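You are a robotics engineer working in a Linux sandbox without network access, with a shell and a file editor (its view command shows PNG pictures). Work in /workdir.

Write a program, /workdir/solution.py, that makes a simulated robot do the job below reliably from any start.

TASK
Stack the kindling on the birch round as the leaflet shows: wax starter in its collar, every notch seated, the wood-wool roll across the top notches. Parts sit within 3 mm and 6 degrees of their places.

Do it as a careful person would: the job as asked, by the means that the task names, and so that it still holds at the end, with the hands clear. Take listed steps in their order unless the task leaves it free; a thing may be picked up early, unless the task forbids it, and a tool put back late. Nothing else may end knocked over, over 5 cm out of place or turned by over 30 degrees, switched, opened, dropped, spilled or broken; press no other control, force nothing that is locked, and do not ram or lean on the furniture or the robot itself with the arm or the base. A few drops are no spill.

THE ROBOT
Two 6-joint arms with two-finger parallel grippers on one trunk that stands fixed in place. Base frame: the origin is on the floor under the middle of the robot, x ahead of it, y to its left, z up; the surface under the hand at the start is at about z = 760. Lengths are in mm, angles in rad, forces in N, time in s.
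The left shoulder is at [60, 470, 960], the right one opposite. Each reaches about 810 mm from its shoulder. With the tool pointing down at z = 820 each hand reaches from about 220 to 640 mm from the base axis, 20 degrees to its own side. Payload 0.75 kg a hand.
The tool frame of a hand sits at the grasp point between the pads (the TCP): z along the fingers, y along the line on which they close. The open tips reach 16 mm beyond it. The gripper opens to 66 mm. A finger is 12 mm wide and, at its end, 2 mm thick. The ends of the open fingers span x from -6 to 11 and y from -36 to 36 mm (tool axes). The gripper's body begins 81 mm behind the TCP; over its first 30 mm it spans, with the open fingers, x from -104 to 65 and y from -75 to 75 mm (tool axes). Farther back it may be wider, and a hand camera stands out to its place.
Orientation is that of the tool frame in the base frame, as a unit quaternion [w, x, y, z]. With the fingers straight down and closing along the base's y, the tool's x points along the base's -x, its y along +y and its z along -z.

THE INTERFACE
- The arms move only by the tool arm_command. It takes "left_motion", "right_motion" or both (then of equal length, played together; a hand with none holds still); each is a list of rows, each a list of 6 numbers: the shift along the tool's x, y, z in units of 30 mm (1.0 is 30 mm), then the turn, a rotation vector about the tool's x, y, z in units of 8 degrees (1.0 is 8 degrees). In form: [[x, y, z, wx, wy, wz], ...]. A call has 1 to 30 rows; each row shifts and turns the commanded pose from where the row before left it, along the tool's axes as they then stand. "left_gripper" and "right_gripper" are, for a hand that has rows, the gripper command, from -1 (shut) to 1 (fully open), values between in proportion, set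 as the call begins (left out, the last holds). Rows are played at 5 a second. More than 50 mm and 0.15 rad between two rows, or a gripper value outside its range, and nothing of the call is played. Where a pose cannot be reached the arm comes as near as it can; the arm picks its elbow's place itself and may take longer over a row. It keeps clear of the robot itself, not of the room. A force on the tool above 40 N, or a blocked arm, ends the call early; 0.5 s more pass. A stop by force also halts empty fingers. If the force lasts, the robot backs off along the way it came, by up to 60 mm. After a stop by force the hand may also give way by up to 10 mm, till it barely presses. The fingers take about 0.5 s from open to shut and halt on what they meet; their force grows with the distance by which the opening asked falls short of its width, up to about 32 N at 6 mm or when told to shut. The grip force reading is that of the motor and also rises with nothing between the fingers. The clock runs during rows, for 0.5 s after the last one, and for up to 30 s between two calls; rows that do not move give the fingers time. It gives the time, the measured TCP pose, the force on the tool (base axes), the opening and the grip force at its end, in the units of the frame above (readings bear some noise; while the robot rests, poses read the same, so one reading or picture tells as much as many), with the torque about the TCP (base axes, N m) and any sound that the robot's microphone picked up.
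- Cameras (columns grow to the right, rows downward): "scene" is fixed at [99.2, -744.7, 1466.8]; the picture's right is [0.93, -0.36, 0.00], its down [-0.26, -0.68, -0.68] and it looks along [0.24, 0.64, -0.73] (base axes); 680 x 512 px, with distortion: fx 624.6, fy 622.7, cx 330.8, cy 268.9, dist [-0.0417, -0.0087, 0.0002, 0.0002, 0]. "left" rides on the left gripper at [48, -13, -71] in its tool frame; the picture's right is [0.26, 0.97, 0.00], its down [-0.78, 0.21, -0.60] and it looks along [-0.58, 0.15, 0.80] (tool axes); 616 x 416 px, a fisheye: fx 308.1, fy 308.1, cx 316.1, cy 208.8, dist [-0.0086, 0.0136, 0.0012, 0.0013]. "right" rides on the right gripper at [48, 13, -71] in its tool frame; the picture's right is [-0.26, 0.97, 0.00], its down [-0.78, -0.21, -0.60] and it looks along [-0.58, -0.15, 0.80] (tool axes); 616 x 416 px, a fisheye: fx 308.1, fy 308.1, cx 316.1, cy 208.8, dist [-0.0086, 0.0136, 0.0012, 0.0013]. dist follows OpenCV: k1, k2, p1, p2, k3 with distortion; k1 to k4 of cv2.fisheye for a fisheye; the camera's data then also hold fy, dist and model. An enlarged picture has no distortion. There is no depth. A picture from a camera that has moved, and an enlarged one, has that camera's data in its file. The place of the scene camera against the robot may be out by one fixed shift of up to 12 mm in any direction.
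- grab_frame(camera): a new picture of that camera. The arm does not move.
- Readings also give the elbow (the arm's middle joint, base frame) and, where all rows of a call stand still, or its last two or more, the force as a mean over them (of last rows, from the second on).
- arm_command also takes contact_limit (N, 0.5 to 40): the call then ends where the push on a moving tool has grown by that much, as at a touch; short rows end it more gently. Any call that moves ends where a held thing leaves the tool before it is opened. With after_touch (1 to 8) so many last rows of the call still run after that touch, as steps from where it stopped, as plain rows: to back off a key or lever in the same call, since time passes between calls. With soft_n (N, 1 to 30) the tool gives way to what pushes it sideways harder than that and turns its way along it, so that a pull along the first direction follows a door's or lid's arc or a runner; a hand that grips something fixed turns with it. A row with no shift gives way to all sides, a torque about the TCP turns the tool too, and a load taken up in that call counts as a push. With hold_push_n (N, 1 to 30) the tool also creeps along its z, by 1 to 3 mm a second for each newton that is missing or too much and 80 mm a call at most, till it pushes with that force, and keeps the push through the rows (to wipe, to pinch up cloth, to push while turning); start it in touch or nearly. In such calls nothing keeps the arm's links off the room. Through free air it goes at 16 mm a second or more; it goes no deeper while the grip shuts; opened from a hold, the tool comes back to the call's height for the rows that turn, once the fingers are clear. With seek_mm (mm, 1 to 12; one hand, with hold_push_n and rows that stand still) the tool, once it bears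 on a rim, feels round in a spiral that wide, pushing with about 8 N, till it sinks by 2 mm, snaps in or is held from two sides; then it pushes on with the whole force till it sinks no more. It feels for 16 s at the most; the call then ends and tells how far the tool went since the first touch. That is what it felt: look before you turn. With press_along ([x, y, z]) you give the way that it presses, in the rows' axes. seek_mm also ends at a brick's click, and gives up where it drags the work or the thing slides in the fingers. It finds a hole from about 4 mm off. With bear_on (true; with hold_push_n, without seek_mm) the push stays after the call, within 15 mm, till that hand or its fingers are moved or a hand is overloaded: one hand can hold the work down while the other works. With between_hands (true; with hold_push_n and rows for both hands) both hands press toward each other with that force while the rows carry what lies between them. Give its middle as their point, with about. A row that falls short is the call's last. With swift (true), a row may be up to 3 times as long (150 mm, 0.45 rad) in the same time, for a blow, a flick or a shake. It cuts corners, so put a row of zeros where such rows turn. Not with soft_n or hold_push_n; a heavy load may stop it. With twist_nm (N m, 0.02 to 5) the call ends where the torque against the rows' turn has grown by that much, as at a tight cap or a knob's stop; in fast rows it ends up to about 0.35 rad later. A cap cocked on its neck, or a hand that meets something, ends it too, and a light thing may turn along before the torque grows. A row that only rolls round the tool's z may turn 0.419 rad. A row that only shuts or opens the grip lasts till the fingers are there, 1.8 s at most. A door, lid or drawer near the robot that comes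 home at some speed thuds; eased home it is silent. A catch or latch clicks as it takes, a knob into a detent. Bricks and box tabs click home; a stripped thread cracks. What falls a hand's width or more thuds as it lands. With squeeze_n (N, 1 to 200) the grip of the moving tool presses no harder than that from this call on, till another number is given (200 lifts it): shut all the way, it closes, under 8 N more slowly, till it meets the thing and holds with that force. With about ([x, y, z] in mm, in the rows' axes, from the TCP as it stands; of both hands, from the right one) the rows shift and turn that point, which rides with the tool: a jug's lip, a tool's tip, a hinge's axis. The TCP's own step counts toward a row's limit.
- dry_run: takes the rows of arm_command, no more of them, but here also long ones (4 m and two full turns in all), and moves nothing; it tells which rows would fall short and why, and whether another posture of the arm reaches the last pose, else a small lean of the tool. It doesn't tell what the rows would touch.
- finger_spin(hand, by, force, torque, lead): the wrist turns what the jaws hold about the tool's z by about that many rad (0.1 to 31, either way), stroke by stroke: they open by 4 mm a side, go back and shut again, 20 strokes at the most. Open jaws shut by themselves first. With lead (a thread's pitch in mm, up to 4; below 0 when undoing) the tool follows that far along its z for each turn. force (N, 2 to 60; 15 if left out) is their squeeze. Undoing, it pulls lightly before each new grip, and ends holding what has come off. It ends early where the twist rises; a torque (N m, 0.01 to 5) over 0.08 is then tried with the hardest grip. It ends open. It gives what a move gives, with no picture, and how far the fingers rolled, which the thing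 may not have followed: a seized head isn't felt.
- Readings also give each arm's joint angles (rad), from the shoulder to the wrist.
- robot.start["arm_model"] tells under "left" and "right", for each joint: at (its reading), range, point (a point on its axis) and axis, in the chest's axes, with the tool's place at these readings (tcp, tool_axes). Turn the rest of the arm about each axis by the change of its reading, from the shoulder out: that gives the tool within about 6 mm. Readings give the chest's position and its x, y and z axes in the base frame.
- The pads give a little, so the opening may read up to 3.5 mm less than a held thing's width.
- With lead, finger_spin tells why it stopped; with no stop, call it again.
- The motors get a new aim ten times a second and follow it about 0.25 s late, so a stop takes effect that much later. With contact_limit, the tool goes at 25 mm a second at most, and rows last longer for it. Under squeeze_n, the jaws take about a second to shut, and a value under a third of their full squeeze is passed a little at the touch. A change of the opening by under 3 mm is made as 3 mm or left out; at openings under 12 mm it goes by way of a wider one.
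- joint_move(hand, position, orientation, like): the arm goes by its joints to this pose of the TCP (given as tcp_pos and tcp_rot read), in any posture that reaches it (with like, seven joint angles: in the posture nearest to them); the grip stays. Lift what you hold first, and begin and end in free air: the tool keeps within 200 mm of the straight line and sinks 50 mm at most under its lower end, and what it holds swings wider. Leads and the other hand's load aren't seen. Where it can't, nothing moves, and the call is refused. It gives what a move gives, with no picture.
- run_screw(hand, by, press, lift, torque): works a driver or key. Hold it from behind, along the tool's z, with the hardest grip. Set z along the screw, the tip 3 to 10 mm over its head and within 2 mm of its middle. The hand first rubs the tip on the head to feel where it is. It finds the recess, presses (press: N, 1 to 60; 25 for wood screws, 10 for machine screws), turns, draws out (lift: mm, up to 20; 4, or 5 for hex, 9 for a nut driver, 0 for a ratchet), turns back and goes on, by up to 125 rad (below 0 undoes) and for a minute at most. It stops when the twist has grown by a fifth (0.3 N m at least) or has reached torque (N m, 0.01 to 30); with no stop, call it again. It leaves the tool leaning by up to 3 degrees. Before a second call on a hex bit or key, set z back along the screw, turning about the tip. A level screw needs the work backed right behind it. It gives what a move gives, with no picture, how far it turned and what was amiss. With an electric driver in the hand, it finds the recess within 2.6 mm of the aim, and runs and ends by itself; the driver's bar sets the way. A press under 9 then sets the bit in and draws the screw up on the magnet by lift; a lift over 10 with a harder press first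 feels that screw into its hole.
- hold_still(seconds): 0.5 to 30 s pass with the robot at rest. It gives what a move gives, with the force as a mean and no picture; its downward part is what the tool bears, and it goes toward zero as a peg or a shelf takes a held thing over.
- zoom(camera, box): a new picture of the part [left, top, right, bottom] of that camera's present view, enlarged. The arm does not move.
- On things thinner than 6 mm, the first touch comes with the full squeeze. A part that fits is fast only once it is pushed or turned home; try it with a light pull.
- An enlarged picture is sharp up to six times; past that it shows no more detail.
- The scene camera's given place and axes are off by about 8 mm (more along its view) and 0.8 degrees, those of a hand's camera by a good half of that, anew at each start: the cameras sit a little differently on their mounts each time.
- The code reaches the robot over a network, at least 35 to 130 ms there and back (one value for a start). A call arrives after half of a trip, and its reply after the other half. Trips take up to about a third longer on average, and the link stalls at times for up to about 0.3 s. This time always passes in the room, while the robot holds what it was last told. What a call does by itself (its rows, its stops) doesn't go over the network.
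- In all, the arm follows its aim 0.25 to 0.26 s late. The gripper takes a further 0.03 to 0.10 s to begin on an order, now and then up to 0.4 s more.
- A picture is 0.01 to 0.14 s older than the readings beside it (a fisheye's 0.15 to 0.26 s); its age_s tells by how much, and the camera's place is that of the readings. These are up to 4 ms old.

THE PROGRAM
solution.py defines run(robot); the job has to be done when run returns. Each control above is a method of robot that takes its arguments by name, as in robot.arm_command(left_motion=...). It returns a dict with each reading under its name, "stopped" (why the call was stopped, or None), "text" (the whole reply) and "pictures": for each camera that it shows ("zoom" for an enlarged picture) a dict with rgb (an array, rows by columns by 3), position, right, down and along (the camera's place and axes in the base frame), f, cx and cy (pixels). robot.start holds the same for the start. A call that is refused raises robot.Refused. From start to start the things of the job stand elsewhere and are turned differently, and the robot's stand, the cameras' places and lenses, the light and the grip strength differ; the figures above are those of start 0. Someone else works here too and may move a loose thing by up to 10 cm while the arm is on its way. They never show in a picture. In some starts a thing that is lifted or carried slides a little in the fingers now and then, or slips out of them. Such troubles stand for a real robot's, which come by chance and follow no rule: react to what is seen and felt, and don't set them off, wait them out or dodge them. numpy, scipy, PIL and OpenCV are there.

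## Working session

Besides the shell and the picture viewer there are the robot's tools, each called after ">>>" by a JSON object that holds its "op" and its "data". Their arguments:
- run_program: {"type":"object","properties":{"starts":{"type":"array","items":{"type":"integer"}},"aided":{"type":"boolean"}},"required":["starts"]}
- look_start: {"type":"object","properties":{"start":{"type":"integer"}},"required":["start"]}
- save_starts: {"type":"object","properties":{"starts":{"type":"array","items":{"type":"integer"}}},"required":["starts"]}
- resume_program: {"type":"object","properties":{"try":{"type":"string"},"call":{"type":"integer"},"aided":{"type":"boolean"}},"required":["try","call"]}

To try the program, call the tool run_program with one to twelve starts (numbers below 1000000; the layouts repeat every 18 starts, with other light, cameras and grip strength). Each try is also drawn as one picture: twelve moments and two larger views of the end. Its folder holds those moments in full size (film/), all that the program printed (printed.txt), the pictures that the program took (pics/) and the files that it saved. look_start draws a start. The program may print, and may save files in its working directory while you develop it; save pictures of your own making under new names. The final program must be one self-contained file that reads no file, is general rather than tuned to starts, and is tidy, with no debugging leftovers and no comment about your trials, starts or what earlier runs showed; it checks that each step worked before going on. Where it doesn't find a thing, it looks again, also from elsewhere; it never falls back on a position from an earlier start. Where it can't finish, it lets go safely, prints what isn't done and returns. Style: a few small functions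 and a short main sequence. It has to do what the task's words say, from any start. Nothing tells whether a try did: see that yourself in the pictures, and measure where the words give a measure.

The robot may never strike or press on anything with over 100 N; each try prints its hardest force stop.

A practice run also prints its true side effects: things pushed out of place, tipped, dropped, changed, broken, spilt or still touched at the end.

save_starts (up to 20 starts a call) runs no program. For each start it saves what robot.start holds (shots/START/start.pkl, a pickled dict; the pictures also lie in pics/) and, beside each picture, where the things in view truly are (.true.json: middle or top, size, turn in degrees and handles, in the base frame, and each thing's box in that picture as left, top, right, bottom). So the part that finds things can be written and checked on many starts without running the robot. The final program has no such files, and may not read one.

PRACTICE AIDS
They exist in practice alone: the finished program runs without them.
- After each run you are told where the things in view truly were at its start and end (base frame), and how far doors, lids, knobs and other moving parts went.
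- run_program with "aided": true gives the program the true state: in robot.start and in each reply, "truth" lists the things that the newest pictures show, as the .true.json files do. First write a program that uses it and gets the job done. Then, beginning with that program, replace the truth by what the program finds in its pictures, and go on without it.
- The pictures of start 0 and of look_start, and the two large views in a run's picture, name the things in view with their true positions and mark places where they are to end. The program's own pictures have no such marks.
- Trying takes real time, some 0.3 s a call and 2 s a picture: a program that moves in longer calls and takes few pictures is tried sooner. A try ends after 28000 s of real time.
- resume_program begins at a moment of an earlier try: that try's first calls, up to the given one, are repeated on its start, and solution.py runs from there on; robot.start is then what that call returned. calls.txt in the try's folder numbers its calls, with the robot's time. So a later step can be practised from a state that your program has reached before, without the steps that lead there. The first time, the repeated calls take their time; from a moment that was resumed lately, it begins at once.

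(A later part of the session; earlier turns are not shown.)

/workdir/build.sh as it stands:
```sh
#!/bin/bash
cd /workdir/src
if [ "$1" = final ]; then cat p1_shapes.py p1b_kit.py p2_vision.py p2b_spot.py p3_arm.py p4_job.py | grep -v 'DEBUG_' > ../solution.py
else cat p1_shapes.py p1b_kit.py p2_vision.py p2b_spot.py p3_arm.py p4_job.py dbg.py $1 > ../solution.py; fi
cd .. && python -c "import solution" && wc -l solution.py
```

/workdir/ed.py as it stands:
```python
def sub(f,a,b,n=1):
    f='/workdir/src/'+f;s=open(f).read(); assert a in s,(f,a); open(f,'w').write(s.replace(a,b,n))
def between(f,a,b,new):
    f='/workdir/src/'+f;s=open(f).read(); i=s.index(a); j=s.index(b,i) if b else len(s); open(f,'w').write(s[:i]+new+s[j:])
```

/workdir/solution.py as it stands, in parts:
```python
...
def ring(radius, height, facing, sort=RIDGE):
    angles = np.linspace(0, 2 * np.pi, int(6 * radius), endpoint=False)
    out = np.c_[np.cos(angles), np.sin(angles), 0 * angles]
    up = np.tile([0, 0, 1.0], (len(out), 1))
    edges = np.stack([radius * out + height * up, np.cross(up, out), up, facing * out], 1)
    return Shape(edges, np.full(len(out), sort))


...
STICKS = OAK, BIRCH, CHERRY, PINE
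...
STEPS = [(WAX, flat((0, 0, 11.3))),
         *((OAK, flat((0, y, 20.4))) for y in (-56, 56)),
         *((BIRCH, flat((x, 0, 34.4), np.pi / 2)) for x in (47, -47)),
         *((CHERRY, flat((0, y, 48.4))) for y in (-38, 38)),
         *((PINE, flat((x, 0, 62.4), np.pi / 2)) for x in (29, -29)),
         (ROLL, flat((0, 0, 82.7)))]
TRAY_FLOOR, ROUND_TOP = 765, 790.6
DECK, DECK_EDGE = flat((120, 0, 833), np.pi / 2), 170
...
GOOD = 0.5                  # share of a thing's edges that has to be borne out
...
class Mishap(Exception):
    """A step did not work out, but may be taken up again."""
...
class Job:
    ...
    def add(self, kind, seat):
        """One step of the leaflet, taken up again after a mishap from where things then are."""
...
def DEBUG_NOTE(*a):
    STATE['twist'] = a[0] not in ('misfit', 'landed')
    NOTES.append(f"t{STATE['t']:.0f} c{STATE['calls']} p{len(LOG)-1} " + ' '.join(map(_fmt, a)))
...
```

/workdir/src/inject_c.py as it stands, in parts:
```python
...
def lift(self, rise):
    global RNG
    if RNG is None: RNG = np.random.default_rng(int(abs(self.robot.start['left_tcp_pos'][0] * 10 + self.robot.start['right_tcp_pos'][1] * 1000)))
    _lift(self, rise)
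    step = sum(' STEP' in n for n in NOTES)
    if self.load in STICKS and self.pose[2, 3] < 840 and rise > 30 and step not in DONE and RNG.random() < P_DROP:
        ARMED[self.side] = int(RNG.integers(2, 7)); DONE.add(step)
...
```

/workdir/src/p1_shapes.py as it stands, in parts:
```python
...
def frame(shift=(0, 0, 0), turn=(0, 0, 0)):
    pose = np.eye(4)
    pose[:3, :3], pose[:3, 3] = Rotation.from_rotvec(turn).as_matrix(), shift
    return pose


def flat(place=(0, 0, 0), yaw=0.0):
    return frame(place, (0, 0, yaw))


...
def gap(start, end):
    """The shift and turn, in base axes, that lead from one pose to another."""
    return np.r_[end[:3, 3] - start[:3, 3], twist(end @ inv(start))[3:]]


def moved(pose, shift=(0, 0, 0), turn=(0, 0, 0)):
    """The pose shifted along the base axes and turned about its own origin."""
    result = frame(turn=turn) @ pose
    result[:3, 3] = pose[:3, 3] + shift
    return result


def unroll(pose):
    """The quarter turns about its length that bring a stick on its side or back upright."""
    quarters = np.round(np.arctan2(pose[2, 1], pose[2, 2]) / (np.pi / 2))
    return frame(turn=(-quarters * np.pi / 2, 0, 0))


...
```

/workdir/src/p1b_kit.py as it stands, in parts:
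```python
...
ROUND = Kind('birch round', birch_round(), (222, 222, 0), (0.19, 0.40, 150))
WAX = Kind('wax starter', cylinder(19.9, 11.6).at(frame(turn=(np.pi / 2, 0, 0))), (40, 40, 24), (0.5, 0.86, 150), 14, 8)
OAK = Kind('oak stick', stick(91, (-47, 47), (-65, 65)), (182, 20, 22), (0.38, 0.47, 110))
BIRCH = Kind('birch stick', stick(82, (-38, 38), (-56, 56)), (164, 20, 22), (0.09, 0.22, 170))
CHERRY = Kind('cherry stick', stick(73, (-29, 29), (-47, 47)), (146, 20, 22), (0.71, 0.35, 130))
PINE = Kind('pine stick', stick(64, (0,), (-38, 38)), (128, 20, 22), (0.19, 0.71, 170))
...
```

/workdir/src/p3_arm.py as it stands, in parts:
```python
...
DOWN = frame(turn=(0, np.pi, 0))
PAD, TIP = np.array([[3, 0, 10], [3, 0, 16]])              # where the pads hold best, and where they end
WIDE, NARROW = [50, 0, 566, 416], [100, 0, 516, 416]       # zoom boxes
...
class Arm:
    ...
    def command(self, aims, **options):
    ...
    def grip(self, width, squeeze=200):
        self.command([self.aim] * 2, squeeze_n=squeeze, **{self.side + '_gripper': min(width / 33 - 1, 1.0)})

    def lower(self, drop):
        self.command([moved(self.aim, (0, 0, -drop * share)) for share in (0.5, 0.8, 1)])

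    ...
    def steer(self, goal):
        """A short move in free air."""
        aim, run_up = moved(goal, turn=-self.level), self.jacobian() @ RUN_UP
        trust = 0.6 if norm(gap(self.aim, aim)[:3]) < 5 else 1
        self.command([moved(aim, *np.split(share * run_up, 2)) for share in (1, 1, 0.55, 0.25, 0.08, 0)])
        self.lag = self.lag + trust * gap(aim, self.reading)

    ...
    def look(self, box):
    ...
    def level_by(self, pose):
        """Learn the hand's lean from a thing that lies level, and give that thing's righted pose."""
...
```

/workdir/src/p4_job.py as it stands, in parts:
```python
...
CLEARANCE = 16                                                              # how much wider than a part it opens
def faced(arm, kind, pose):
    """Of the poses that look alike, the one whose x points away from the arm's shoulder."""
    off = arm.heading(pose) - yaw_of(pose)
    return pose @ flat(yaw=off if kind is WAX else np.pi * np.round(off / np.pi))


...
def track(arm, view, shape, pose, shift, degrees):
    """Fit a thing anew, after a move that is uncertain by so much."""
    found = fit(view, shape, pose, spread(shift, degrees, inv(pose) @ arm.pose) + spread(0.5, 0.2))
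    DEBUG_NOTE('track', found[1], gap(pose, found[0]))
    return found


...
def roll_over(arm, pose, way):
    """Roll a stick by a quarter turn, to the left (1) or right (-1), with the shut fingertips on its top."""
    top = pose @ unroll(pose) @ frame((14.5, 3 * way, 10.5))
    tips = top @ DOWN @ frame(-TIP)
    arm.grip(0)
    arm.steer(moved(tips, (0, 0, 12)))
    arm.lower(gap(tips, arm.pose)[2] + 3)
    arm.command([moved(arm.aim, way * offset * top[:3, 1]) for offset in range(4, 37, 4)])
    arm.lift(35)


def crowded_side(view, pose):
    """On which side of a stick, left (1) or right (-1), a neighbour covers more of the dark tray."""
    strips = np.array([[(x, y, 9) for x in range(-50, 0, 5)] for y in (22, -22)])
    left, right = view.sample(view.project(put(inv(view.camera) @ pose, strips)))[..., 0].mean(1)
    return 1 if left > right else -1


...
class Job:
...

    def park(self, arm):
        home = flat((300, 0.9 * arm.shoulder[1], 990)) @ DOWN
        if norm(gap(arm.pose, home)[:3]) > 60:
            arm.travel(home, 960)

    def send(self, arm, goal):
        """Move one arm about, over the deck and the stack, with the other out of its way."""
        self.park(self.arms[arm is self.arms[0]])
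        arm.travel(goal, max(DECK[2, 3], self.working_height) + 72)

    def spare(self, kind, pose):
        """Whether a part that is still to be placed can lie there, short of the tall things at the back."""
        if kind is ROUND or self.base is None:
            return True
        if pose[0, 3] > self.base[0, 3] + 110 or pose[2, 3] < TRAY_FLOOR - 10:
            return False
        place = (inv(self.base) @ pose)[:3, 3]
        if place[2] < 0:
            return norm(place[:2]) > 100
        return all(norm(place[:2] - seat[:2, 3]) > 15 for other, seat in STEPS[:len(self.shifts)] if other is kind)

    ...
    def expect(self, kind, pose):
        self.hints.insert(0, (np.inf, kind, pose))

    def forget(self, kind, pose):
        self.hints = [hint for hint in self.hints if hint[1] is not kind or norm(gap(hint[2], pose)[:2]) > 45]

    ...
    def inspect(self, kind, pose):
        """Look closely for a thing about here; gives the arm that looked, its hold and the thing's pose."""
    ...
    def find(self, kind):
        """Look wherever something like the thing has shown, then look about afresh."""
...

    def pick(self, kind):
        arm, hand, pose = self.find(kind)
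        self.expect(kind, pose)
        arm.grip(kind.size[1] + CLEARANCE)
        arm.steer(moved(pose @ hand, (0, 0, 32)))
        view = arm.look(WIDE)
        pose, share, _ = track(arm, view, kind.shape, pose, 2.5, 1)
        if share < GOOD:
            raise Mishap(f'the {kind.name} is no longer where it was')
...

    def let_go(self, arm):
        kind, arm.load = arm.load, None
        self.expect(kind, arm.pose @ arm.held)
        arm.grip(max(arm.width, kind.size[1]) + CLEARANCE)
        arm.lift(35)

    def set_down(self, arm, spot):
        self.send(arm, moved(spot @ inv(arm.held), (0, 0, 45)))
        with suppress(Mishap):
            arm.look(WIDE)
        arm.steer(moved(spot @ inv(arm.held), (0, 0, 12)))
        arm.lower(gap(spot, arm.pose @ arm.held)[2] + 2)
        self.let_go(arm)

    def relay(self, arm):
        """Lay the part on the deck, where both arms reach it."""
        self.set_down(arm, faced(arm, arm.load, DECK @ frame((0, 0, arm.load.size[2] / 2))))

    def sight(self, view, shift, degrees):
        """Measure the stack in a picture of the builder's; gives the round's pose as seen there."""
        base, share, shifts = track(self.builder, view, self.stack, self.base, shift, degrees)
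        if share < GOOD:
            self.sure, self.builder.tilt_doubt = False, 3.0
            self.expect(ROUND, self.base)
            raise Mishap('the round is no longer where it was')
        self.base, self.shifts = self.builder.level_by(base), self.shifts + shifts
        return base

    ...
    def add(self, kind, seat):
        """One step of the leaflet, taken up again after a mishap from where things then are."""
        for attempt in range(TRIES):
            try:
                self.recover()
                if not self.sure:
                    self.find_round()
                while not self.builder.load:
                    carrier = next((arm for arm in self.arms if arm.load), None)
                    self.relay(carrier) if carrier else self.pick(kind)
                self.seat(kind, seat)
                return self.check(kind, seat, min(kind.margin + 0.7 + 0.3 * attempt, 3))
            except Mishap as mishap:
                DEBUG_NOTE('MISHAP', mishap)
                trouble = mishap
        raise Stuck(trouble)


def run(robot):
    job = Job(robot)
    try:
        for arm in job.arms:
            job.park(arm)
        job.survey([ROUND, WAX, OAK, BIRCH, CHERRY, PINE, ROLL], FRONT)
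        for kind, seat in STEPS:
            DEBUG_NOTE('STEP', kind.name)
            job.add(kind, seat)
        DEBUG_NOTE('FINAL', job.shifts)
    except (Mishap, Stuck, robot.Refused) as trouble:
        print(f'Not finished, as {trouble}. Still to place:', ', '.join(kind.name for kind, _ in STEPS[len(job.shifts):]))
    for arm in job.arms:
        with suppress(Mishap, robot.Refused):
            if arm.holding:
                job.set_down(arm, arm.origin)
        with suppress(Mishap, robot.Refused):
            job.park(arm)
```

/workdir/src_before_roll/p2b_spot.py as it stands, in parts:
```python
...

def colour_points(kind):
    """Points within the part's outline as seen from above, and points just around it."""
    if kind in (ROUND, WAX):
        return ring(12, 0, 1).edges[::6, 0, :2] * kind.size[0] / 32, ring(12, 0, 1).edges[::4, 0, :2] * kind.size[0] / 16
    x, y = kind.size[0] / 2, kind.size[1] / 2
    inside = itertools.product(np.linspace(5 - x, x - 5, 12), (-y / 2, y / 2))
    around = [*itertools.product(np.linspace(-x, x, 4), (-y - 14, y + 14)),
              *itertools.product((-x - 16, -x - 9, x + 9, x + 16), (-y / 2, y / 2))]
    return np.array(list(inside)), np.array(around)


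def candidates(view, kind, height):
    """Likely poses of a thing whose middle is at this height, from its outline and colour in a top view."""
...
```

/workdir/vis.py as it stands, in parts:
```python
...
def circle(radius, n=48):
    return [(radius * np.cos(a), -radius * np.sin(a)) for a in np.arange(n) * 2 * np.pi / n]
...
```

View /workdir/pics/m1.png

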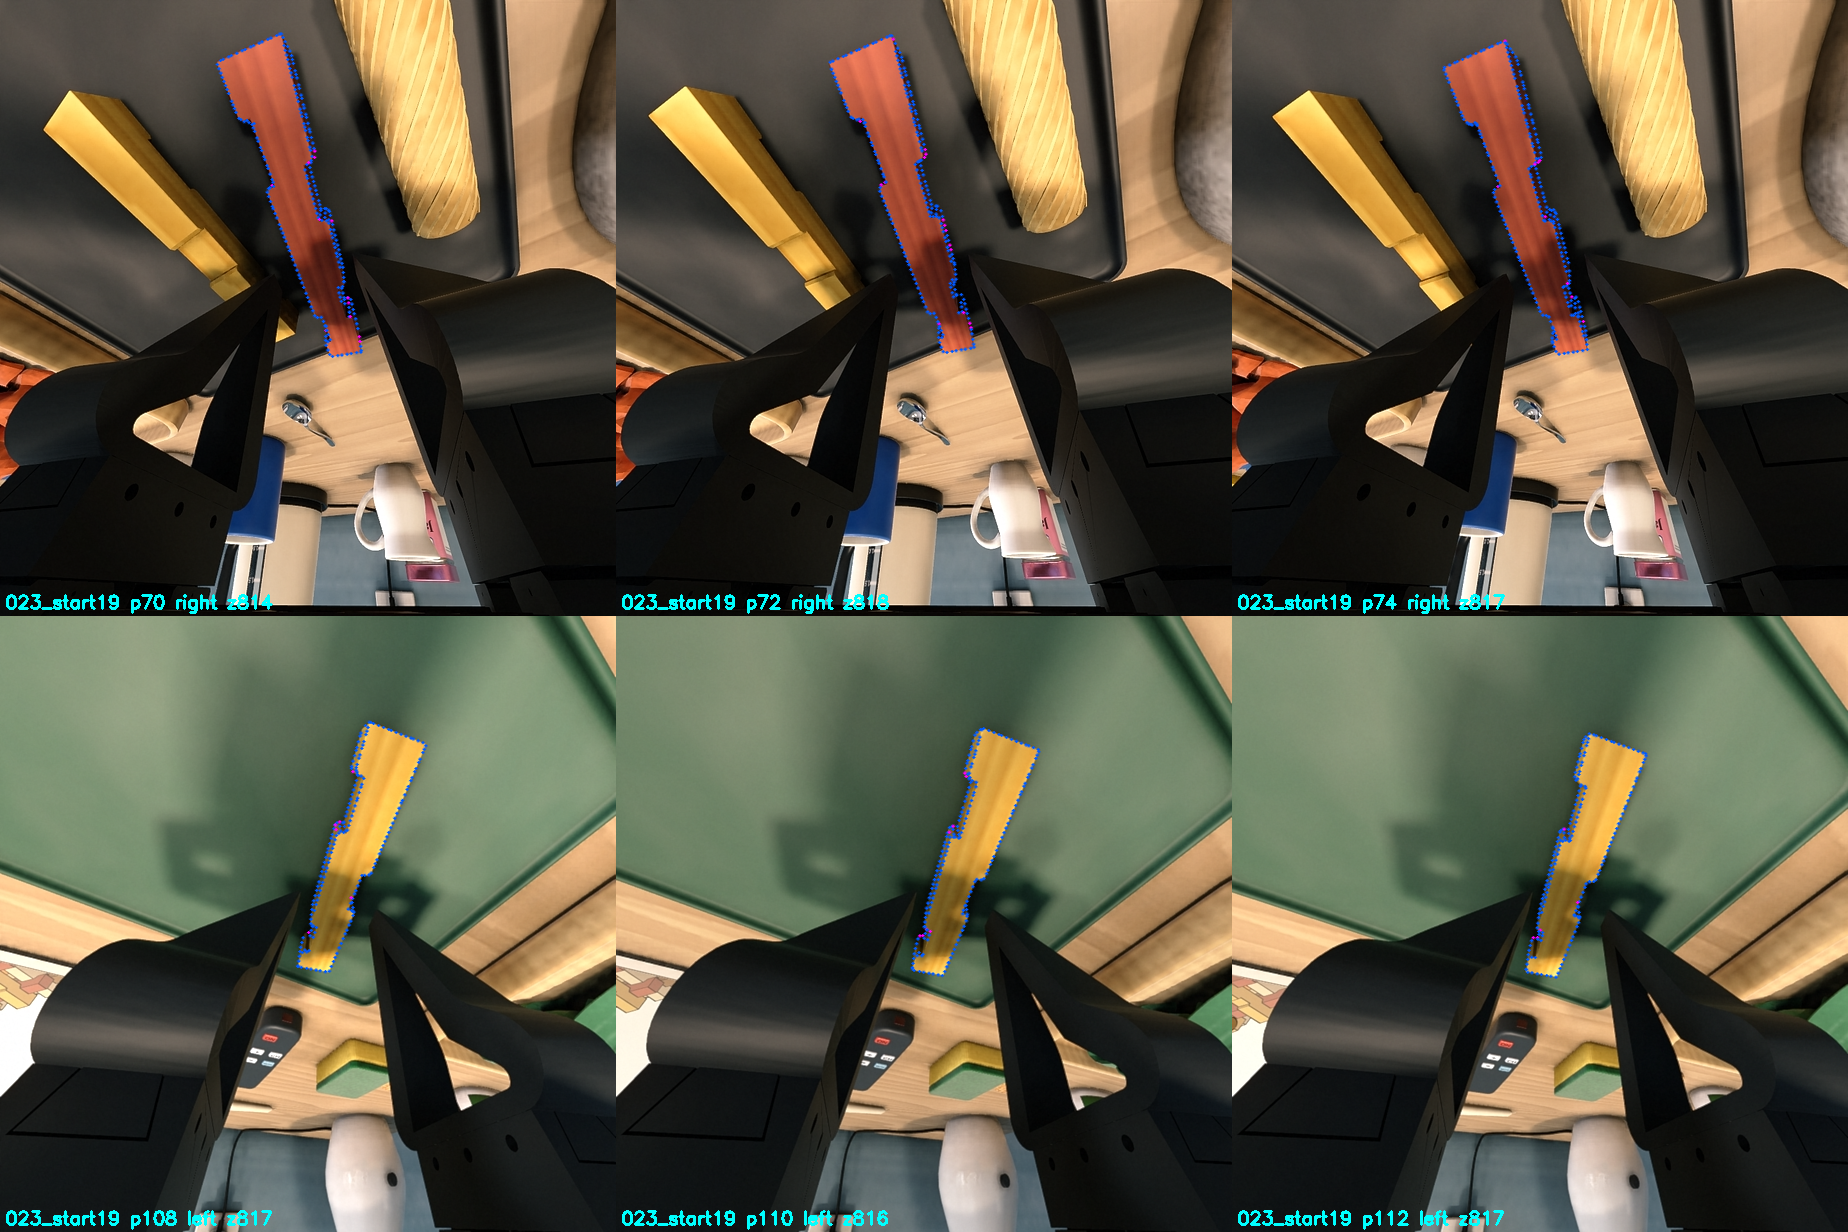

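```bash
cd /workdir && cat > src/probe_roll.py <<'E'

def tstate(name, y):
    t = min((t for t in STATE['truth'] if name in t['name']), key=lambda t: abs(t['centre'][1] - y)); return t['centre'][1], t['tilt']
def _run(robot):
    job = Job(robot); sets = itertools.cycle([(8, 3), (5, 3), (8, 1), (5, 1), (3.5, 1.5)]); out = []
    for arm in job.arms: job.park(arm)
    for arm, y in zip(job.arms, (420, -170)):
        job.builder = arm; job.send(arm, flat((330, y, 1000)) @ DOWN); view = arm.look(NARROW)
        for kind in (CHERRY, PINE):
            pose = next(candidates(view, kind, 776))[1]; way0 = -1 if kind is PINE else 1
            for k in range(10):
                inside, depth = next(sets)
                try:
                    arm, hand, pose = job.inspect(kind, pose)
                    arm.grip(36); arm.steer(moved(pose @ hand, (0, 0, 32)))
                    pose, share, _ = track(arm, arm.look(WIDE), kind.shape, pose, 2.5, 1); pose = arm.level_by(pose)
                    before = tstate(kind.name, pose[1, 3])
                    way = (1 if unroll(pose)[2, 1] < 0 else -1) if pose[2, 2] < .7 else way0
                    half, high = (11, 10) if abs(pose[2, 2]) < .7 else (10, 11)
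                    top = pose @ unroll(pose) @ frame((14.5, (half - inside) * way, high)); tips = top @ DOWN @ frame(-TIP)
                    arm.grip(0); arm.steer(moved(tips, (0, 0, 12))); arm.lower(gap(tips, arm.pose)[2] + depth)
                    g0, f0 = gap(tips, arm.pose)[:3], STATE['F']; stop = ''
                    try: arm.command([moved(arm.aim, way * offset * top[:3, 1]) for offset in range(4, 37, 4)])
                    except Mishap: stop = 'STOP'
                    g1, f1 = gap(tips, arm.pose)[:3], STATE['F']
                    arm.lift(35); arm.look(WIDE); after = tstate(kind.name, pose[1, 3])
                    out.append(f'{inside} {depth} {arm.side[0]} {kind.name[:4]} way {way:+d} tilt {before[1]}->{after[1]} touch y{g0[1]*way:.1f} z{g0[2]:.1f} F{f0[2]:.0f} end y{g1[1]*way:.0f} z{g1[2]:.0f} F{f1[1]:.0f},{f1[2]:.0f} {stop}')
                except Exception as e: out.append(repr(e)[:60]); break
    open('rolls.txt', 'w').write('\n'.join(sorted(out)) + '\n')
E
./build.sh probe_roll.py
```

```text
1027 solution.py
```

>>> {"op": "run_program", "data": {"starts": [19], "aided": true}}

```text
start 19: the program ran to its end; ended at 674 s after 485 calls; force stops 0; side effects: none; picture: runs/024_start19/film.png
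truly, at the start (base frame, mm): birch round middle [415.0, 121.0, 784.0], turned -91.0 degrees; notched oak stick middle [368.0, 518.0, 776.0], turned 179.0 degrees; notched oak stick middle [370.0, -215.0, 776.0], turned -180.0 degrees; notched birch stick middle [370.0, -268.0, 776.0], turned -180.0 degrees; notched birch stick middle [366.0, 413.0, 776.0], turned 179.0 degrees; notched cherry stick middle [367.0, 465.0, 776.0], turned 179.0 degrees; notched cherry stick middle [370.0, -109.0, 776.0], turned -180.0 degrees; notched pine stick middle [370.0, -162.0, 776.0], turned -180.0 degrees; notched pine stick middle [364.0, 360.0, 776.0], turned 179.0 degrees; wax starter middle [333.0, 304.0, 777.0], turned 89.0 degrees; wood-wool roll middle [370.0, -54.0, 779.0], turned 90.0 degrees; black kindling tray middle [370.0, -160.0, 765.0], turned -90.0 degrees; green kindling tray middle [366.0, 411.0, 765.0], turned -91.0 degrees; remote power key middle [550.0, 472.0, 784.0], slid to -0.0 (shut 0.0, open 2.0); teaspoon middle [590.0, -240.0, 767.0], turned 170.0 degrees; remote louder key middle [584.0, 470.0, 784.0], slid to -0.0 (shut 0.0, open 2.0)
truly, at the end (base frame, mm): birch round middle [415.0, 121.0, 784.0], turned -91.0 degrees; notched oak stick middle [369.0, 518.0, 776.0], turned 179.0 degrees; notched oak stick middle [370.0, -217.0, 776.0], turned 180.0 degrees; notched birch stick middle [370.0, -268.0, 776.0], turned -180.0 degrees; notched birch stick middle [367.0, 412.0, 776.0], turned 179.0 degrees; notched cherry stick middle [369.0, 486.0, 775.0], turned 179.0 degrees; notched cherry stick middle [370.0, -85.0, 775.0], turned 178.0 degrees; notched pine stick middle [369.0, -179.0, 775.0], turned -179.0 degrees; notched pine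 stick middle [362.0, 351.0, 775.0], turned 175.0 degrees; wax starter middle [334.0, 304.0, 777.0], turned 89.0 degrees; wood-wool roll middle [371.0, -52.0, 779.0], turned 90.0 degrees; black kindling tray middle [370.0, -160.0, 765.0], turned -90.0 degrees; teaspoon middle [590.0, -240.0, 767.0], turned 170.0 degrees; green kindling tray middle [367.0, 410.0, 765.0], turned -91.0 degrees; mug middle [600.0, -360.0, 807.0], turned -120.0 degrees; remote power key middle [550.0, 472.0, 784.0], slid to -0.0 (shut 0.0, open 2.0)
truly, parts that move: remote power key slides from 0 (shut) to 2 (open) mm: -0 at the start, -0 to -0 on the way, -0 at the end; remote louder key slides from 0 (shut) to 2 (open) mm: -0 at the start, -0 to -0 on the way, -0 at the end; remote channel key slides from 0 (shut) to 2 (open) mm: -0 at the start, -0 to -0 on the way, -0 at the end; left table drawer slides from 0 (shut) to 330 (open) mm: 0 at the start, 0 to 0 on the way, 0 at the end
real 694 s steps 0 mishaps 0
```

```bash
cd /workdir && cat runs/024_start19/rolls.txt
```

```text
3.5 1.5 l cher way -1 tilt 90->90 touch y0.1 z1.0 F16 end y34 z-3 F-0,2 
3.5 1.5 l cher way -1 tilt 90->90 touch y0.3 z0.6 F12 end y34 z-3 F1,2 
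3.5 1.5 l pine way +1 tilt 90->90 touch y-0.9 z0.4 F10 end y35 z-4 F-1,1 
3.5 1.5 l pine way +1 tilt 90->90 touch y0.5 z0.5 F8 end y36 z-3 F-1,1 
3.5 1.5 r cher way +1 tilt 0->90 touch y-0.4 z0.4 F7 end y32 z-5 F-7,1 
3.5 1.5 r cher way +1 tilt 0->90 touch y0.5 z0.5 F7 end y32 z-4 F-7,1 
3.5 1.5 r pine way +1 tilt 90->90 touch y0.3 z0.7 F8 end y32 z-4 F-5,0 
3.5 1.5 r pine way +1 tilt 90->90 touch y0.7 z1.3 F7 end y32 z-2 F-4,1 
5 1 l cher way -1 tilt 90->90 touch y-0.1 z0.7 F11 end y33 z-2 F0,0 
5 1 l cher way -1 tilt 90->90 touch y0.2 z0.8 F11 end y34 z-2 F0,3 
5 1 l pine way +1 tilt 90->90 touch y0.7 z0.5 F10 end y36 z-4 F-2,1 
5 1 l pine way +1 tilt 90->90 touch y0.9 z0.5 F7 end y37 z-3 F0,1 
5 1 r cher way -1 tilt 90->0 touch y-0.2 z0.5 F8 end y39 z-16 F6,-3 
5 1 r cher way -1 tilt 90->0 touch y-0.8 z0.9 F6 end y39 z-14 F6,-4 
5 1 r pine way +1 tilt 90->90 touch y-0.4 z0.5 F9 end y31 z-3 F-5,1 
5 1 r pine way +1 tilt 90->90 touch y0.5 z1.1 F8 end y32 z-4 F-5,1 
5 3 l cher way -1 tilt 90->90 touch y0.1 z0.6 F16 end y33 z-3 F1,2 
5 3 l cher way -1 tilt 90->90 touch y0.1 z0.9 F19 end y35 z-4 F1,2 
5 3 l pine way +1 tilt 90->90 touch y0.0 z0.5 F16 end y35 z-5 F-0,1 
5 3 l pine way -1 tilt 0->90 touch y-0.5 z0.6 F17 end y31 z-6 F3,0 
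5 3 r cher way +1 tilt 0->90 touch y1.0 z0.7 F10 end y32 z-7 F-7,2 
5 3 r cher way -1 tilt 90->0 touch y-1.0 z1.4 F11 end y39 z-17 F6,-4 
5 3 r pine way +1 tilt 90->0 touch y0.7 z0.5 F10 end y32 z-6 F-5,2 
5 3 r pine way -1 tilt 0->90 touch y-0.5 z0.4 F11 end y35 z-12 F6,-2 
8 1 l cher way -1 tilt 90->90 touch y0.5 z0.4 F8 end y34 z-1 F0,1 
8 1 l cher way -1 tilt 90->90 touch y1.4 z1.1 F14 end y35 z-2 F0,1 
8 1 l pine way +1 tilt 90->90 touch y0.2 z0.2 F5 end y36 z-3 F-1,0 
8 1 l pine way +1 tilt 90->90 touch y0.7 z0.3 F7 end y36 z-4 F-2,1 
8 1 r cher way +1 tilt 0->90 touch y0.4 z0.9 F6 end y33 z-4 F-7,2 
8 1 r cher way -1 tilt 90->90 touch y0.9 z2.2 F7 end y39 z-15 F7,-4 
8 1 r pine way +1 tilt 90->90 touch y0.2 z0.5 F9 end y32 z-3 F-5,2 
8 1 r pine way -1 tilt 0->90 touch y-0.1 z0.4 F5 end y36 z-11 F5,-2 
8 3 l cher way +1 tilt 0->90 touch y-0.2 z0.5 F16 end y35 z-6 F-1,1 
8 3 l cher way -1 tilt 90->90 touch y-0.2 z0.5 F14 end y33 z-3 F0,2 
8 3 l pine way +1 tilt 90->0 touch y-0.5 z0.4 F14 end y35 z-5 F-1,2 
8 3 l pine way -1 tilt 0->90 touch y-0.6 z0.2 F16 end y32 z-5 F3,1 
8 3 r cher way +1 tilt 0->90 touch y-0.0 z0.4 F9 end y32 z-6 F-6,0 
8 3 r cher way -1 tilt 90->0 touch y-0.3 z0.9 F8 end y40 z-17 F6,-2 
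8 3 r pine way +1 tilt 90->0 touch y1.0 z0.8 F8 end y32 z-4 F-5,1 
8 3 r pine way -1 tilt 0->90 touch y-0.9 z0.3 F9 end y35 z-12 F6,-2 
```

```bash
cd /workdir && sed -i 's/\[(8, 3), (5, 3), (8, 1), (5, 1), (3.5, 1.5)\]/[(8, 5), (10, 3), (10, 5), (11, 4), (8, 7)]/' src/probe_roll.py && ./build.sh probe_roll.py
```

```text
1027 solution.py
```

>>> {"op": "run_program", "data": {"starts": [19], "aided": true}}

```text
start 19: the program ran to its end; ended at 587 s after 422 calls; force stops 2, the hardest at 40 N; side effects: none; picture: runs/025_start19/film.png
truly, at the start (base frame, mm): birch round middle [415.0, 121.0, 784.0], turned -91.0 degrees; notched oak stick middle [368.0, 518.0, 776.0], turned 179.0 degrees; notched oak stick middle [370.0, -215.0, 776.0], turned -180.0 degrees; notched birch stick middle [370.0, -268.0, 776.0], turned -180.0 degrees; notched birch stick middle [366.0, 413.0, 776.0], turned 179.0 degrees; notched cherry stick middle [367.0, 465.0, 776.0], turned 179.0 degrees; notched cherry stick middle [370.0, -109.0, 776.0], turned -180.0 degrees; notched pine stick middle [370.0, -162.0, 776.0], turned -180.0 degrees; notched pine stick middle [364.0, 360.0, 776.0], turned 179.0 degrees; wax starter middle [333.0, 304.0, 777.0], turned 89.0 degrees; wood-wool roll middle [370.0, -54.0, 779.0], turned 90.0 degrees; black kindling tray middle [370.0, -160.0, 765.0], turned -90.0 degrees; green kindling tray middle [366.0, 411.0, 765.0], turned -91.0 degrees; remote power key middle [550.0, 472.0, 784.0], slid to -0.0 (shut 0.0, open 2.0); teaspoon middle [590.0, -240.0, 767.0], turned 170.0 degrees; remote louder key middle [584.0, 470.0, 784.0], slid to -0.0 (shut 0.0, open 2.0)
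truly, at the end (base frame, mm): birch round middle [415.0, 121.0, 784.0], turned -91.0 degrees; notched oak stick middle [370.0, 518.0, 776.0], turned 178.0 degrees; notched oak stick middle [371.0, -229.0, 776.0], turned 180.0 degrees; notched birch stick middle [371.0, -267.0, 776.0], turned -180.0 degrees; notched birch stick middle [367.0, 412.0, 776.0], turned 178.0 degrees; notched cherry stick middle [367.0, 462.0, 776.0], turned 178.0 degrees; notched cherry stick middle [369.0, -114.0, 775.0], turned 169.0 degrees; notched pine stick middle [366.0, -196.0, 776.0], turned 175.0 degrees; notched pine stick middle [363.0, 347.0, 775.0], turned -179.0 degrees; wax starter middle [334.0, 304.0, 777.0], turned 88.0 degrees; wood-wool roll middle [371.0, -53.0, 779.0], turned 90.0 degrees; black kindling tray middle [371.0, -159.0, 765.0], turned -90.0 degrees; teaspoon middle [590.0, -240.0, 767.0], turned 170.0 degrees; green kindling tray middle [367.0, 410.0, 765.0], turned -92.0 degrees; mug middle [600.0, -360.0, 807.0], turned -120.0 degrees; flat t-shirt basket middle [380.0, -465.0, 775.0], turned 90.0 degrees
truly, parts that move: remote power key slides from 0 (shut) to 2 (open) mm: -0 at the start, -0 to -0 on the way, -0 at the end; remote louder key slides from 0 (shut) to 2 (open) mm: -0 at the start, -0 to -0 on the way, -0 at the end; remote channel key slides from 0 (shut) to 2 (open) mm: -0 at the start, -0 to -0 on the way, -0 at the end; left table drawer slides from 0 (shut) to 330 (open) mm: 0 at the start, 0 to 0 on the way, 0 at the end
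real 570 s steps 0 mishaps 0
```

```bash
cd /workdir && cut -c1-100 runs/025_start19/rolls.txt
```

```text
10 3 l cher way -1 tilt 90->90 touch y0.2 z0.8 F15 end y33 z-3 F-0,2 
10 3 l cher way -1 tilt 90->90 touch y0.3 z0.9 F18 end y34 z-2 F1,2 
10 3 l pine way +1 tilt 90->90 touch y-0.3 z0.8 F17 end y36 z-4 F-1,0 
10 3 r cher way -1 tilt 90->0 touch y-0.8 z1.4 F10 end y38 z-13 F5,-2 
10 3 r cher way -1 tilt 90->0 touch y-0.9 z1.1 F10 end y38 z-14 F5,-1 
10 3 r pine way +1 tilt 90->90 touch y-0.2 z0.7 F11 end y32 z-6 F-5,1 
10 3 r pine way +1 tilt 90->90 touch y0.1 z0.5 F12 end y31 z-5 F-5,1 
10 5 l cher way -1 tilt 90->0 touch y-0.5 z0.5 F22 end y33 z-5 F0,2 
10 5 l cher way -1 tilt 90->0 touch y0.2 z0.1 F21 end y34 z-5 F1,3 
10 5 l pine way +1 tilt 90->0 touch y0.2 z0.2 F20 end y36 z-6 F-1,2 
10 5 r cher way +1 tilt 0->90 touch y-0.8 z0.5 F12 end y32 z-7 F-6,2 
10 5 r cher way +1 tilt 0->90 touch y1.5 z0.2 F10 end y32 z-8 F-7,2 
10 5 r pine way +1 tilt 90->0 touch y0.3 z1.3 F14 end y32 z-7 F-5,1 
10 5 r pine way +1 tilt 90->90 touch y0.8 z1.2 F16 end y32 z-8 F-4,1 
11 4 l cher way +1 tilt 0->90 touch y-0.3 z0.6 F21 end y36 z-7 F-1,1 
11 4 l cher way +1 tilt 0->90 touch y-0.6 z0.4 F20 end y35 z-6 F-0,2 
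11 4 l pine way -1 tilt 0->90 touch y0.0 z0.5 F20 end y32 z-7 F3,1 
11 4 r cher way -1 tilt 90->0 touch y-0.9 z1.1 F10 end y39 z-13 F4,-2 
11 4 r cher way -1 tilt 90->0 touch y1.0 z0.3 F13 end y37 z-13 F6,1 
11 4 r pine way +1 tilt 90->90 touch y0.3 z0.6 F13 end y32 z-6 F-4,1 
11 4 r pine way -1 tilt 0->90 touch y-0.9 z0.2 F11 end y31 z-6 F8,6 
8 5 l cher way +1 tilt 0->90 touch y-0.1 z0.2 F23 end y35 z-7 F-1,1 
8 5 l cher way +1 tilt 0->90 touch y-0.2 z0.3 F22 end y35 z-7 F-0,2 
8 5 l pine way -1 tilt 0->90 touch y0.5 z-0.3 F20 end y31 z-8 F3,2 
8 5 r cher way +1 tilt 0->90 touch y0.2 z0.4 F9 end y31 z-8 F-5,0 
8 5 r cher way +1 tilt 0->90 touch y0.5 z0.4 F12 end y32 z-8 F-6,1 
8 5 r pine way -1 tilt 0->90 touch y-0.0 z0.4 F15 end y32 z-8 F4,1 
8 5 r pine way -1 tilt 0->90 touch y-0.5 z0.3 F13 end y34 z-12 F6,1 
8 7 l cher way -1 tilt 90->0 touch y-0.6 z0.7 F30 end y30 z-5 F-3,5 STOP
8 7 l cher way -1 tilt 90->0 touch y0.3 z0.9 F29 end y34 z-7 F-1,2 
8 7 r cher way +1 tilt 0->0 touch y0.8 z0.3 F12 end y31 z-10 F-6,2 
8 7 r cher way +1 tilt 0->90 touch y2.6 z1.5 F16 end y33 z-11 F-6,1 
8 7 r pine way +1 tilt 90->0 touch y0.4 z0.4 F17 end y32 z-9 F-4,1 
8 7 r pine way +1 tilt 90->0 touch y0.8 z0.6 F20 end y32 z-10 F-5,2 
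Mishap('the left arm stopped in row 3 (left hand): the force
```

```bash
cd /workdir && python - <<'E'
from ed import *
sub('p4_job.py',"frame((14.5, 3 * way, 10.5))","frame((14.5, 1.5 * way, 10.5))          # clear of every notch")
sub('p4_job.py',"arm.lower(gap(tips, arm.pose)[2] + 3)","arm.lower(gap(tips, arm.pose)[2] + 5.3)")
between('p4_job.py','    def pick(self, kind):','    def let_go(self, arm):','''    def straddle(self, arm, kind, hand, pose):
        """Bring the open fingers down on both sides of an upright part; gives the part's pose."""
        arm.grip(kind.size[1] + CLEARANCE)
        arm.steer(moved(pose @ hand, (0, 0, 32)))
        view = arm.look(WIDE)
        pose, share, _ = track(arm, view, kind.shape, pose, 2.5, 1)
        if share < GOOD:
            raise Mishap(f'the {kind.name} is no longer where it was')
        pose = arm.level_by(pose)
        if pose[2, 2] < 0.7:
            roll_over(arm, pose, 1 if unroll(pose)[2, 1] < 0 else -1)
            raise Mishap(f'the {kind.name} does not lie upright')
        arm.steer(moved(pose @ hand, (0, 0, 25)))
        with suppress(Mishap):
            arm.lower(gap(pose @ hand, arm.pose)[2])
        DEBUG_NOTE('grasp error', gap(pose @ hand, arm.pose))
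        if gap(pose @ hand, arm.pose)[2] > 8:
            arm.lift(30)
            if kind in STICKS and pose[2, 3] < ROUND_TOP:
                roll_over(arm, pose, crowded_side(view, pose))      # pushes the neighbour aside
            raise Mishap(f'the fingers do not get down beside the {kind.name}')
        return pose

    def pick(self, kind):
        arm, hand, pose = self.find(kind)
        self.expect(kind, pose)
        pose = self.straddle(arm, kind, hand, pose)
        arm.grip(0, kind.squeeze)
        self.forget(kind, pose)
        arm.load, arm.origin = kind, pose
        arm.held = moved(inv(hand), gap(inv(hand), inv(arm.pose) @ pose)[:3] * (1, 0, 1))
        DEBUG_NOTE('width', arm.width)
        if not arm.holding:
            self.let_go(arm)
            raise Mishap(f'the fingers have not closed on the {kind.name}')
        arm.lift(35)
        if not arm.holding:
            raise Mishap(f'the {kind.name} has slipped from the fingers')

    def fetch(self, kind):
        """Get the part into the builder's fingers, by way of the deck where only the other arm reaches it."""
        helper = self.other(self.builder)
        for _ in range(3):
            if helper.load:
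                self.set_down(helper, faced(helper, kind, DECK @ frame((0, 0, kind.size[2] / 2))))
            if not self.builder.load:
                self.pick(kind)
            if self.builder.load:
                return
        raise Mishap(f'the {kind.name} does not come within reach')

''')
between('p4_job.py','    def relay(self, arm):','    def sight(','')
sub('p4_job.py','''                while not self.builder.load:
                    carrier = next((arm for arm in self.arms if arm.load), None)
                    self.relay(carrier) if carrier else self.pick(kind)
''','''                self.fetch(kind)
''')
sub('p4_job.py','''    def park(self, arm):''','''    def other(self, arm):
        return self.arms[arm is self.arms[0]]

    def park(self, arm):''')
sub('p4_job.py',"self.park(self.arms[arm is self.arms[0]])","self.park(self.other(arm))")
sub('p4_job.py','''        print(f'Not finished, as {trouble}. Still to place:', ', '.join(kind.name for kind, _ in STEPS[len(job.shifts):]))''',
'''        left = ', '.join(kind.name for kind, _ in STEPS[len(job.shifts):])
        print(f'Not finished, as {trouble}. Still to place: {left}.')''')
sub('p4_job.py','''        if pose[0, 3] > self.base[0, 3] + 110''','''        if pose[0, 3] > self.base[0, 3] + 110''')
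E
./build.sh final; awk 'length>120{print FILENAME": "FNR": "length": "$0}' solution.py; grep -n -i -E 'debug|truth|trial|start [0-9]' solution.py; python - <<'E'
import ast,builtins,collections
src=open('/workdir/solution.py').read();t=ast.parse(src)
loads=collections.Counter(n.id for n in ast.walk(t) if isinstance(n,ast.Name) and isinstance(n.ctx,ast.Load))
attrs=collections.Counter(n.attr for n in ast.walk(t) if isinstance(n,ast.Attribute) and isinstance(n.ctx,ast.Load))
stores={n.id for n in ast.walk(t) if isinstance(n,ast.Name) and isinstance(n.ctx,ast.Store)}|{n.arg for n in ast.walk(t) if isinstance(n,ast.arg)}|{n.name for n in ast.walk(t) if isinstance(n,(ast.FunctionDef,ast.ClassDef,ast.ExceptHandler))}|{(a.asname or a.name) for n in ast.walk(t) if isinstance(n,(ast.Import,ast.ImportFrom)) for a in n.names}
print('undefined',[k for k in loads if k not in stores and not hasattr(builtins,k)])
print('unused',[k for k in stores if k and not loads[k] and not attrs[k]])
for f in ast.walk(t):
    if isinstance(f,ast.FunctionDef):
        st={n.id for n in ast.walk(f) if isinstance(n,ast.Name) and isinstance(n.ctx,ast.Store)}|{a.arg for a in f.args.args}
        ld={n.id for n in ast.walk(f) if isinstance(n,ast.Name) and isinstance(n.ctx,ast.Load)}
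        if st-ld-{'_','self'}: print(f.name,st-ld-{'_','self'})
E
```

```text
959 solution.py
solution.py: 203: 124: ROLL = Kind('wood-wool roll', cylinder(13.85, 45, 0.863).at(flat(yaw=np.pi / 2)), (90, 26, 26), (0.21, 0.53, 170), 10, 0, 1)
solution.py: 388: 121:         return ring(12, 0, 1).edges[::6, 0, :2] * kind.size[0] / 32, ring(12, 0, 1).edges[::4, 0, :2] * kind.size[0] / 16
308:    def rating(trials, blur):
309:        steps = trials @ root.T
314:        return closeness.mean(1) - 0.002 * (trials ** 2).sum(1)
318:    trials = 1.2 * rng.normal(size=(4800, 6))
320:        best = trials[np.argsort(-rating(trials, blur))[:count]]
322:        trials = np.r_[best, best[np.arange(1200) % count] + jitter]
323:    return guess @ frame(*np.split(root @ trials[np.argmax(rating(trials, 1.5))], 2))
undefined []
unused ['__add__', '_', '__init__']
```

```bash
cd /workdir && sed -i 's/\btrials\b/draws/g' src/p2_vision.py && python - <<'E'
from ed import *
sub('p2b_spot.py' if 'def colour_points' in open('src/p2b_spot.py').read() else 'p2_vision.py',"        return ring(12, 0, 1).edges[::6, 0, :2] * kind.size[0] / 32, ring(12, 0, 1).edges[::4, 0, :2] * kind.size[0] / 16",
"        circle = ring(12, 0, 1).edges[:, 0, :2] * kind.size[0] / 24\n        return 0.75 * circle[::6], 1.5 * circle[::4]")
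sub('p1b_kit.py',"(40, 40, 24), (0.5, 0.86, 150), 14, 8)","(40, 40, 24), (0.5, 0.86, 150),\n           squeeze=14, pinch=8)")
sub('p1b_kit.py',"(90, 26, 26), (0.21, 0.53, 170), 10, 0, 1)","(90, 26, 26), (0.21, 0.53, 170),\n            squeeze=10, margin=1)")
E
./build.sh final; awk 'length>120' solution.py; cp solution.py final_v1.py
cat > chk.py <<'E'
# offsets from the leaflet's places, from the true end state pasted on stdin (one start per line)
import sys,re,numpy as np
SEAT={'wax starter':([(0,0)],802,None),'notched oak stick':([(0,-56),(0,56)],811,0),'notched birch stick':([(47,0),(-47,0)],825,90),'notched cherry stick':([(0,-38),(0,38)],839,0),'notched pine stick':([(29,0),(-29,0)],853,90),'wood-wool roll':([(0,0)],873,90)}
for l in sys.stdin:
    if not l.strip(): continue
    name,rest=l.split(':');G=[list(map(float,g.split())) for g in rest.split(',')]
    R=G[0];a=np.radians(R[3]+90);M=np.array([[np.cos(a),np.sin(a)],[-np.sin(a),np.cos(a)]]);out=[];used=set();ang=0
    for g in G[1:]:
        n,(S,z,yaw)=min(SEAT.items(),key=lambda s:abs(s[1][1]-g[2]));p=M@(np.array(g[:2])-R[:2]);s=min(S,key=lambda s:np.hypot(*(p-s)));used.add((n,s))
        out.append(np.linalg.norm(np.r_[p-s,g[2]-z]))
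        if yaw is not None: ang=max(ang,abs((g[3]-np.degrees(a)-yaw+90)%180-90))
    print(name,len(used),'seats, worst %.1f mm %.0f deg'%(max(out),ang),np.round(out,1))
E
```

```text
962 solution.py
```

>>> {"op": "run_program", "data": {"starts": [100]}}

```text
start 100: the program ran to its end; ended at 489 s after 299 calls; force stops 0; side effects: none; picture: runs/026_start100/film.png
truly, at the start (base frame, mm): birch round middle [411.0, -66.0, 784.0], turned -92.0 degrees; notched oak stick middle [370.0, 318.0, 776.0], turned -180.0 degrees; notched oak stick middle [354.0, -410.0, 776.0], turned -179.0 degrees; notched birch stick middle [355.0, -463.0, 776.0], turned -179.0 degrees; notched birch stick middle [370.0, 212.0, 776.0], turned -180.0 degrees; notched cherry stick middle [370.0, 265.0, 776.0], turned -180.0 degrees; notched cherry stick middle [352.0, -304.0, 776.0], turned -179.0 degrees; notched pine stick middle [353.0, -357.0, 776.0], turned -179.0 degrees; notched pine stick middle [370.0, 159.0, 776.0], turned -180.0 degrees; wax starter middle [340.0, 103.0, 777.0], turned 90.0 degrees; wood-wool roll middle [351.0, -249.0, 779.0], turned 91.0 degrees; black kindling tray middle [353.0, -355.0, 765.0], turned -89.0 degrees; green kindling tray middle [370.0, 210.0, 765.0], turned -90.0 degrees; teaspoon middle [590.0, -440.0, 767.0], turned 170.0 degrees; kindling leaflet middle [652.0, -102.0, 893.0], turned -87.0 degrees; right table drawer middle [410.0, -400.0, 650.0], slid to 0.0 (shut 0.0, open 330.0)
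truly, at the end (base frame, mm): birch round middle [411.0, -66.0, 784.0], turned -92.0 degrees; notched oak stick middle [414.0, -10.0, 811.0], turned -2.0 degrees; notched oak stick middle [410.0, -122.0, 811.0], turned 178.0 degrees; notched birch stick middle [459.0, -67.0, 825.0], turned -92.0 degrees; notched birch stick middle [365.0, -65.0, 825.0], turned 88.0 degrees; notched cherry stick middle [413.0, -28.0, 839.0], turned -2.0 degrees; notched cherry stick middle [410.0, -104.0, 839.0], turned 178.0 degrees; notched pine stick middle [441.0, -67.0, 853.0], turned -92.0 degrees; notched pine stick middle [382.0, -66.0, 853.0], turned 88.0 degrees; wax starter middle [412.0, -65.0, 802.0], turned 76.0 degrees; wood-wool roll middle [412.0, -66.0, 873.0], turned 88.0 degrees; green shorts middle [393.0, 528.0, 792.0], its own corners (two of the hem, then the upper outer ends) [[400.0, 572.0, 768.0], [394.0, 469.0, 767.0], [382.0, 479.0, 793.0], [348.0, 480.0, 767.0]], the middle of its top edge [403.0, 440.0, 803.0], 27% lying open; black kindling tray middle [353.0, -355.0, 765.0], turned -89.0 degrees; flat shorts basket middle [380.0, 515.0, 775.0], turned 90.0 degrees; green kindling tray middle [370.0, 210.0, 765.0], turned -90.0 degrees; orange t-shirt middle [366.0, -676.0, 803.0], its own corners (two of the hem, then the upper outer ends) [[409.0, -595.0, 768.0], [435.0, -763.0, 778.0], [382.0, -741.0, 767.0], [365.0, -641.0, 767.0]], the middle of its top edge [308.0, -764.0, 773.0], 19% lying open
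truly, parts that move: right table drawer slides from 0 (shut) to 330 (open) mm: 0 at the start, 0 to 0 on the way, 0 at the end; remote power key slides from 0 (shut) to 2 (open) mm: -0 at the start, -0 to -0 on the way, -0 at the end; left table drawer slides from 0 (shut) to 330 (open) mm: 0 at the start, 0 to 0 on the way, 0 at the end; remote channel key slides from 0 (shut) to 2 (open) mm: -0 at the start, -0 to -0 on the way, -0 at the end; remote louder key slides from 0 (shut) to 2 (open) mm: -0 at the start, -0 to -0 on the way, -0 at the end
```

```bash
cd /workdir && cmp solution.py final_v1.py && python chk.py <<'E'
100: 411 -66 784 -92, 414 -10 811 -2, 410 -122 811 178, 459 -67 825 -92, 365 -65 825 88, 413 -28 839 -2, 410 -104 839 178, 441 -67 853 -92, 382 -66 853 88, 412 -65 802 76, 412 -66 873 88
E
ls runs/026_start100; cat runs/026_start100/printed.txt | head -3
```

```text
100 10 seats, worst 1.4 mm 0 deg [1.  1.  1.2 1.2 0.7 0.3 1.  1.  1.4 1. ]
calls.txt
film
film.png
pics
printed.txt
solution.py
```

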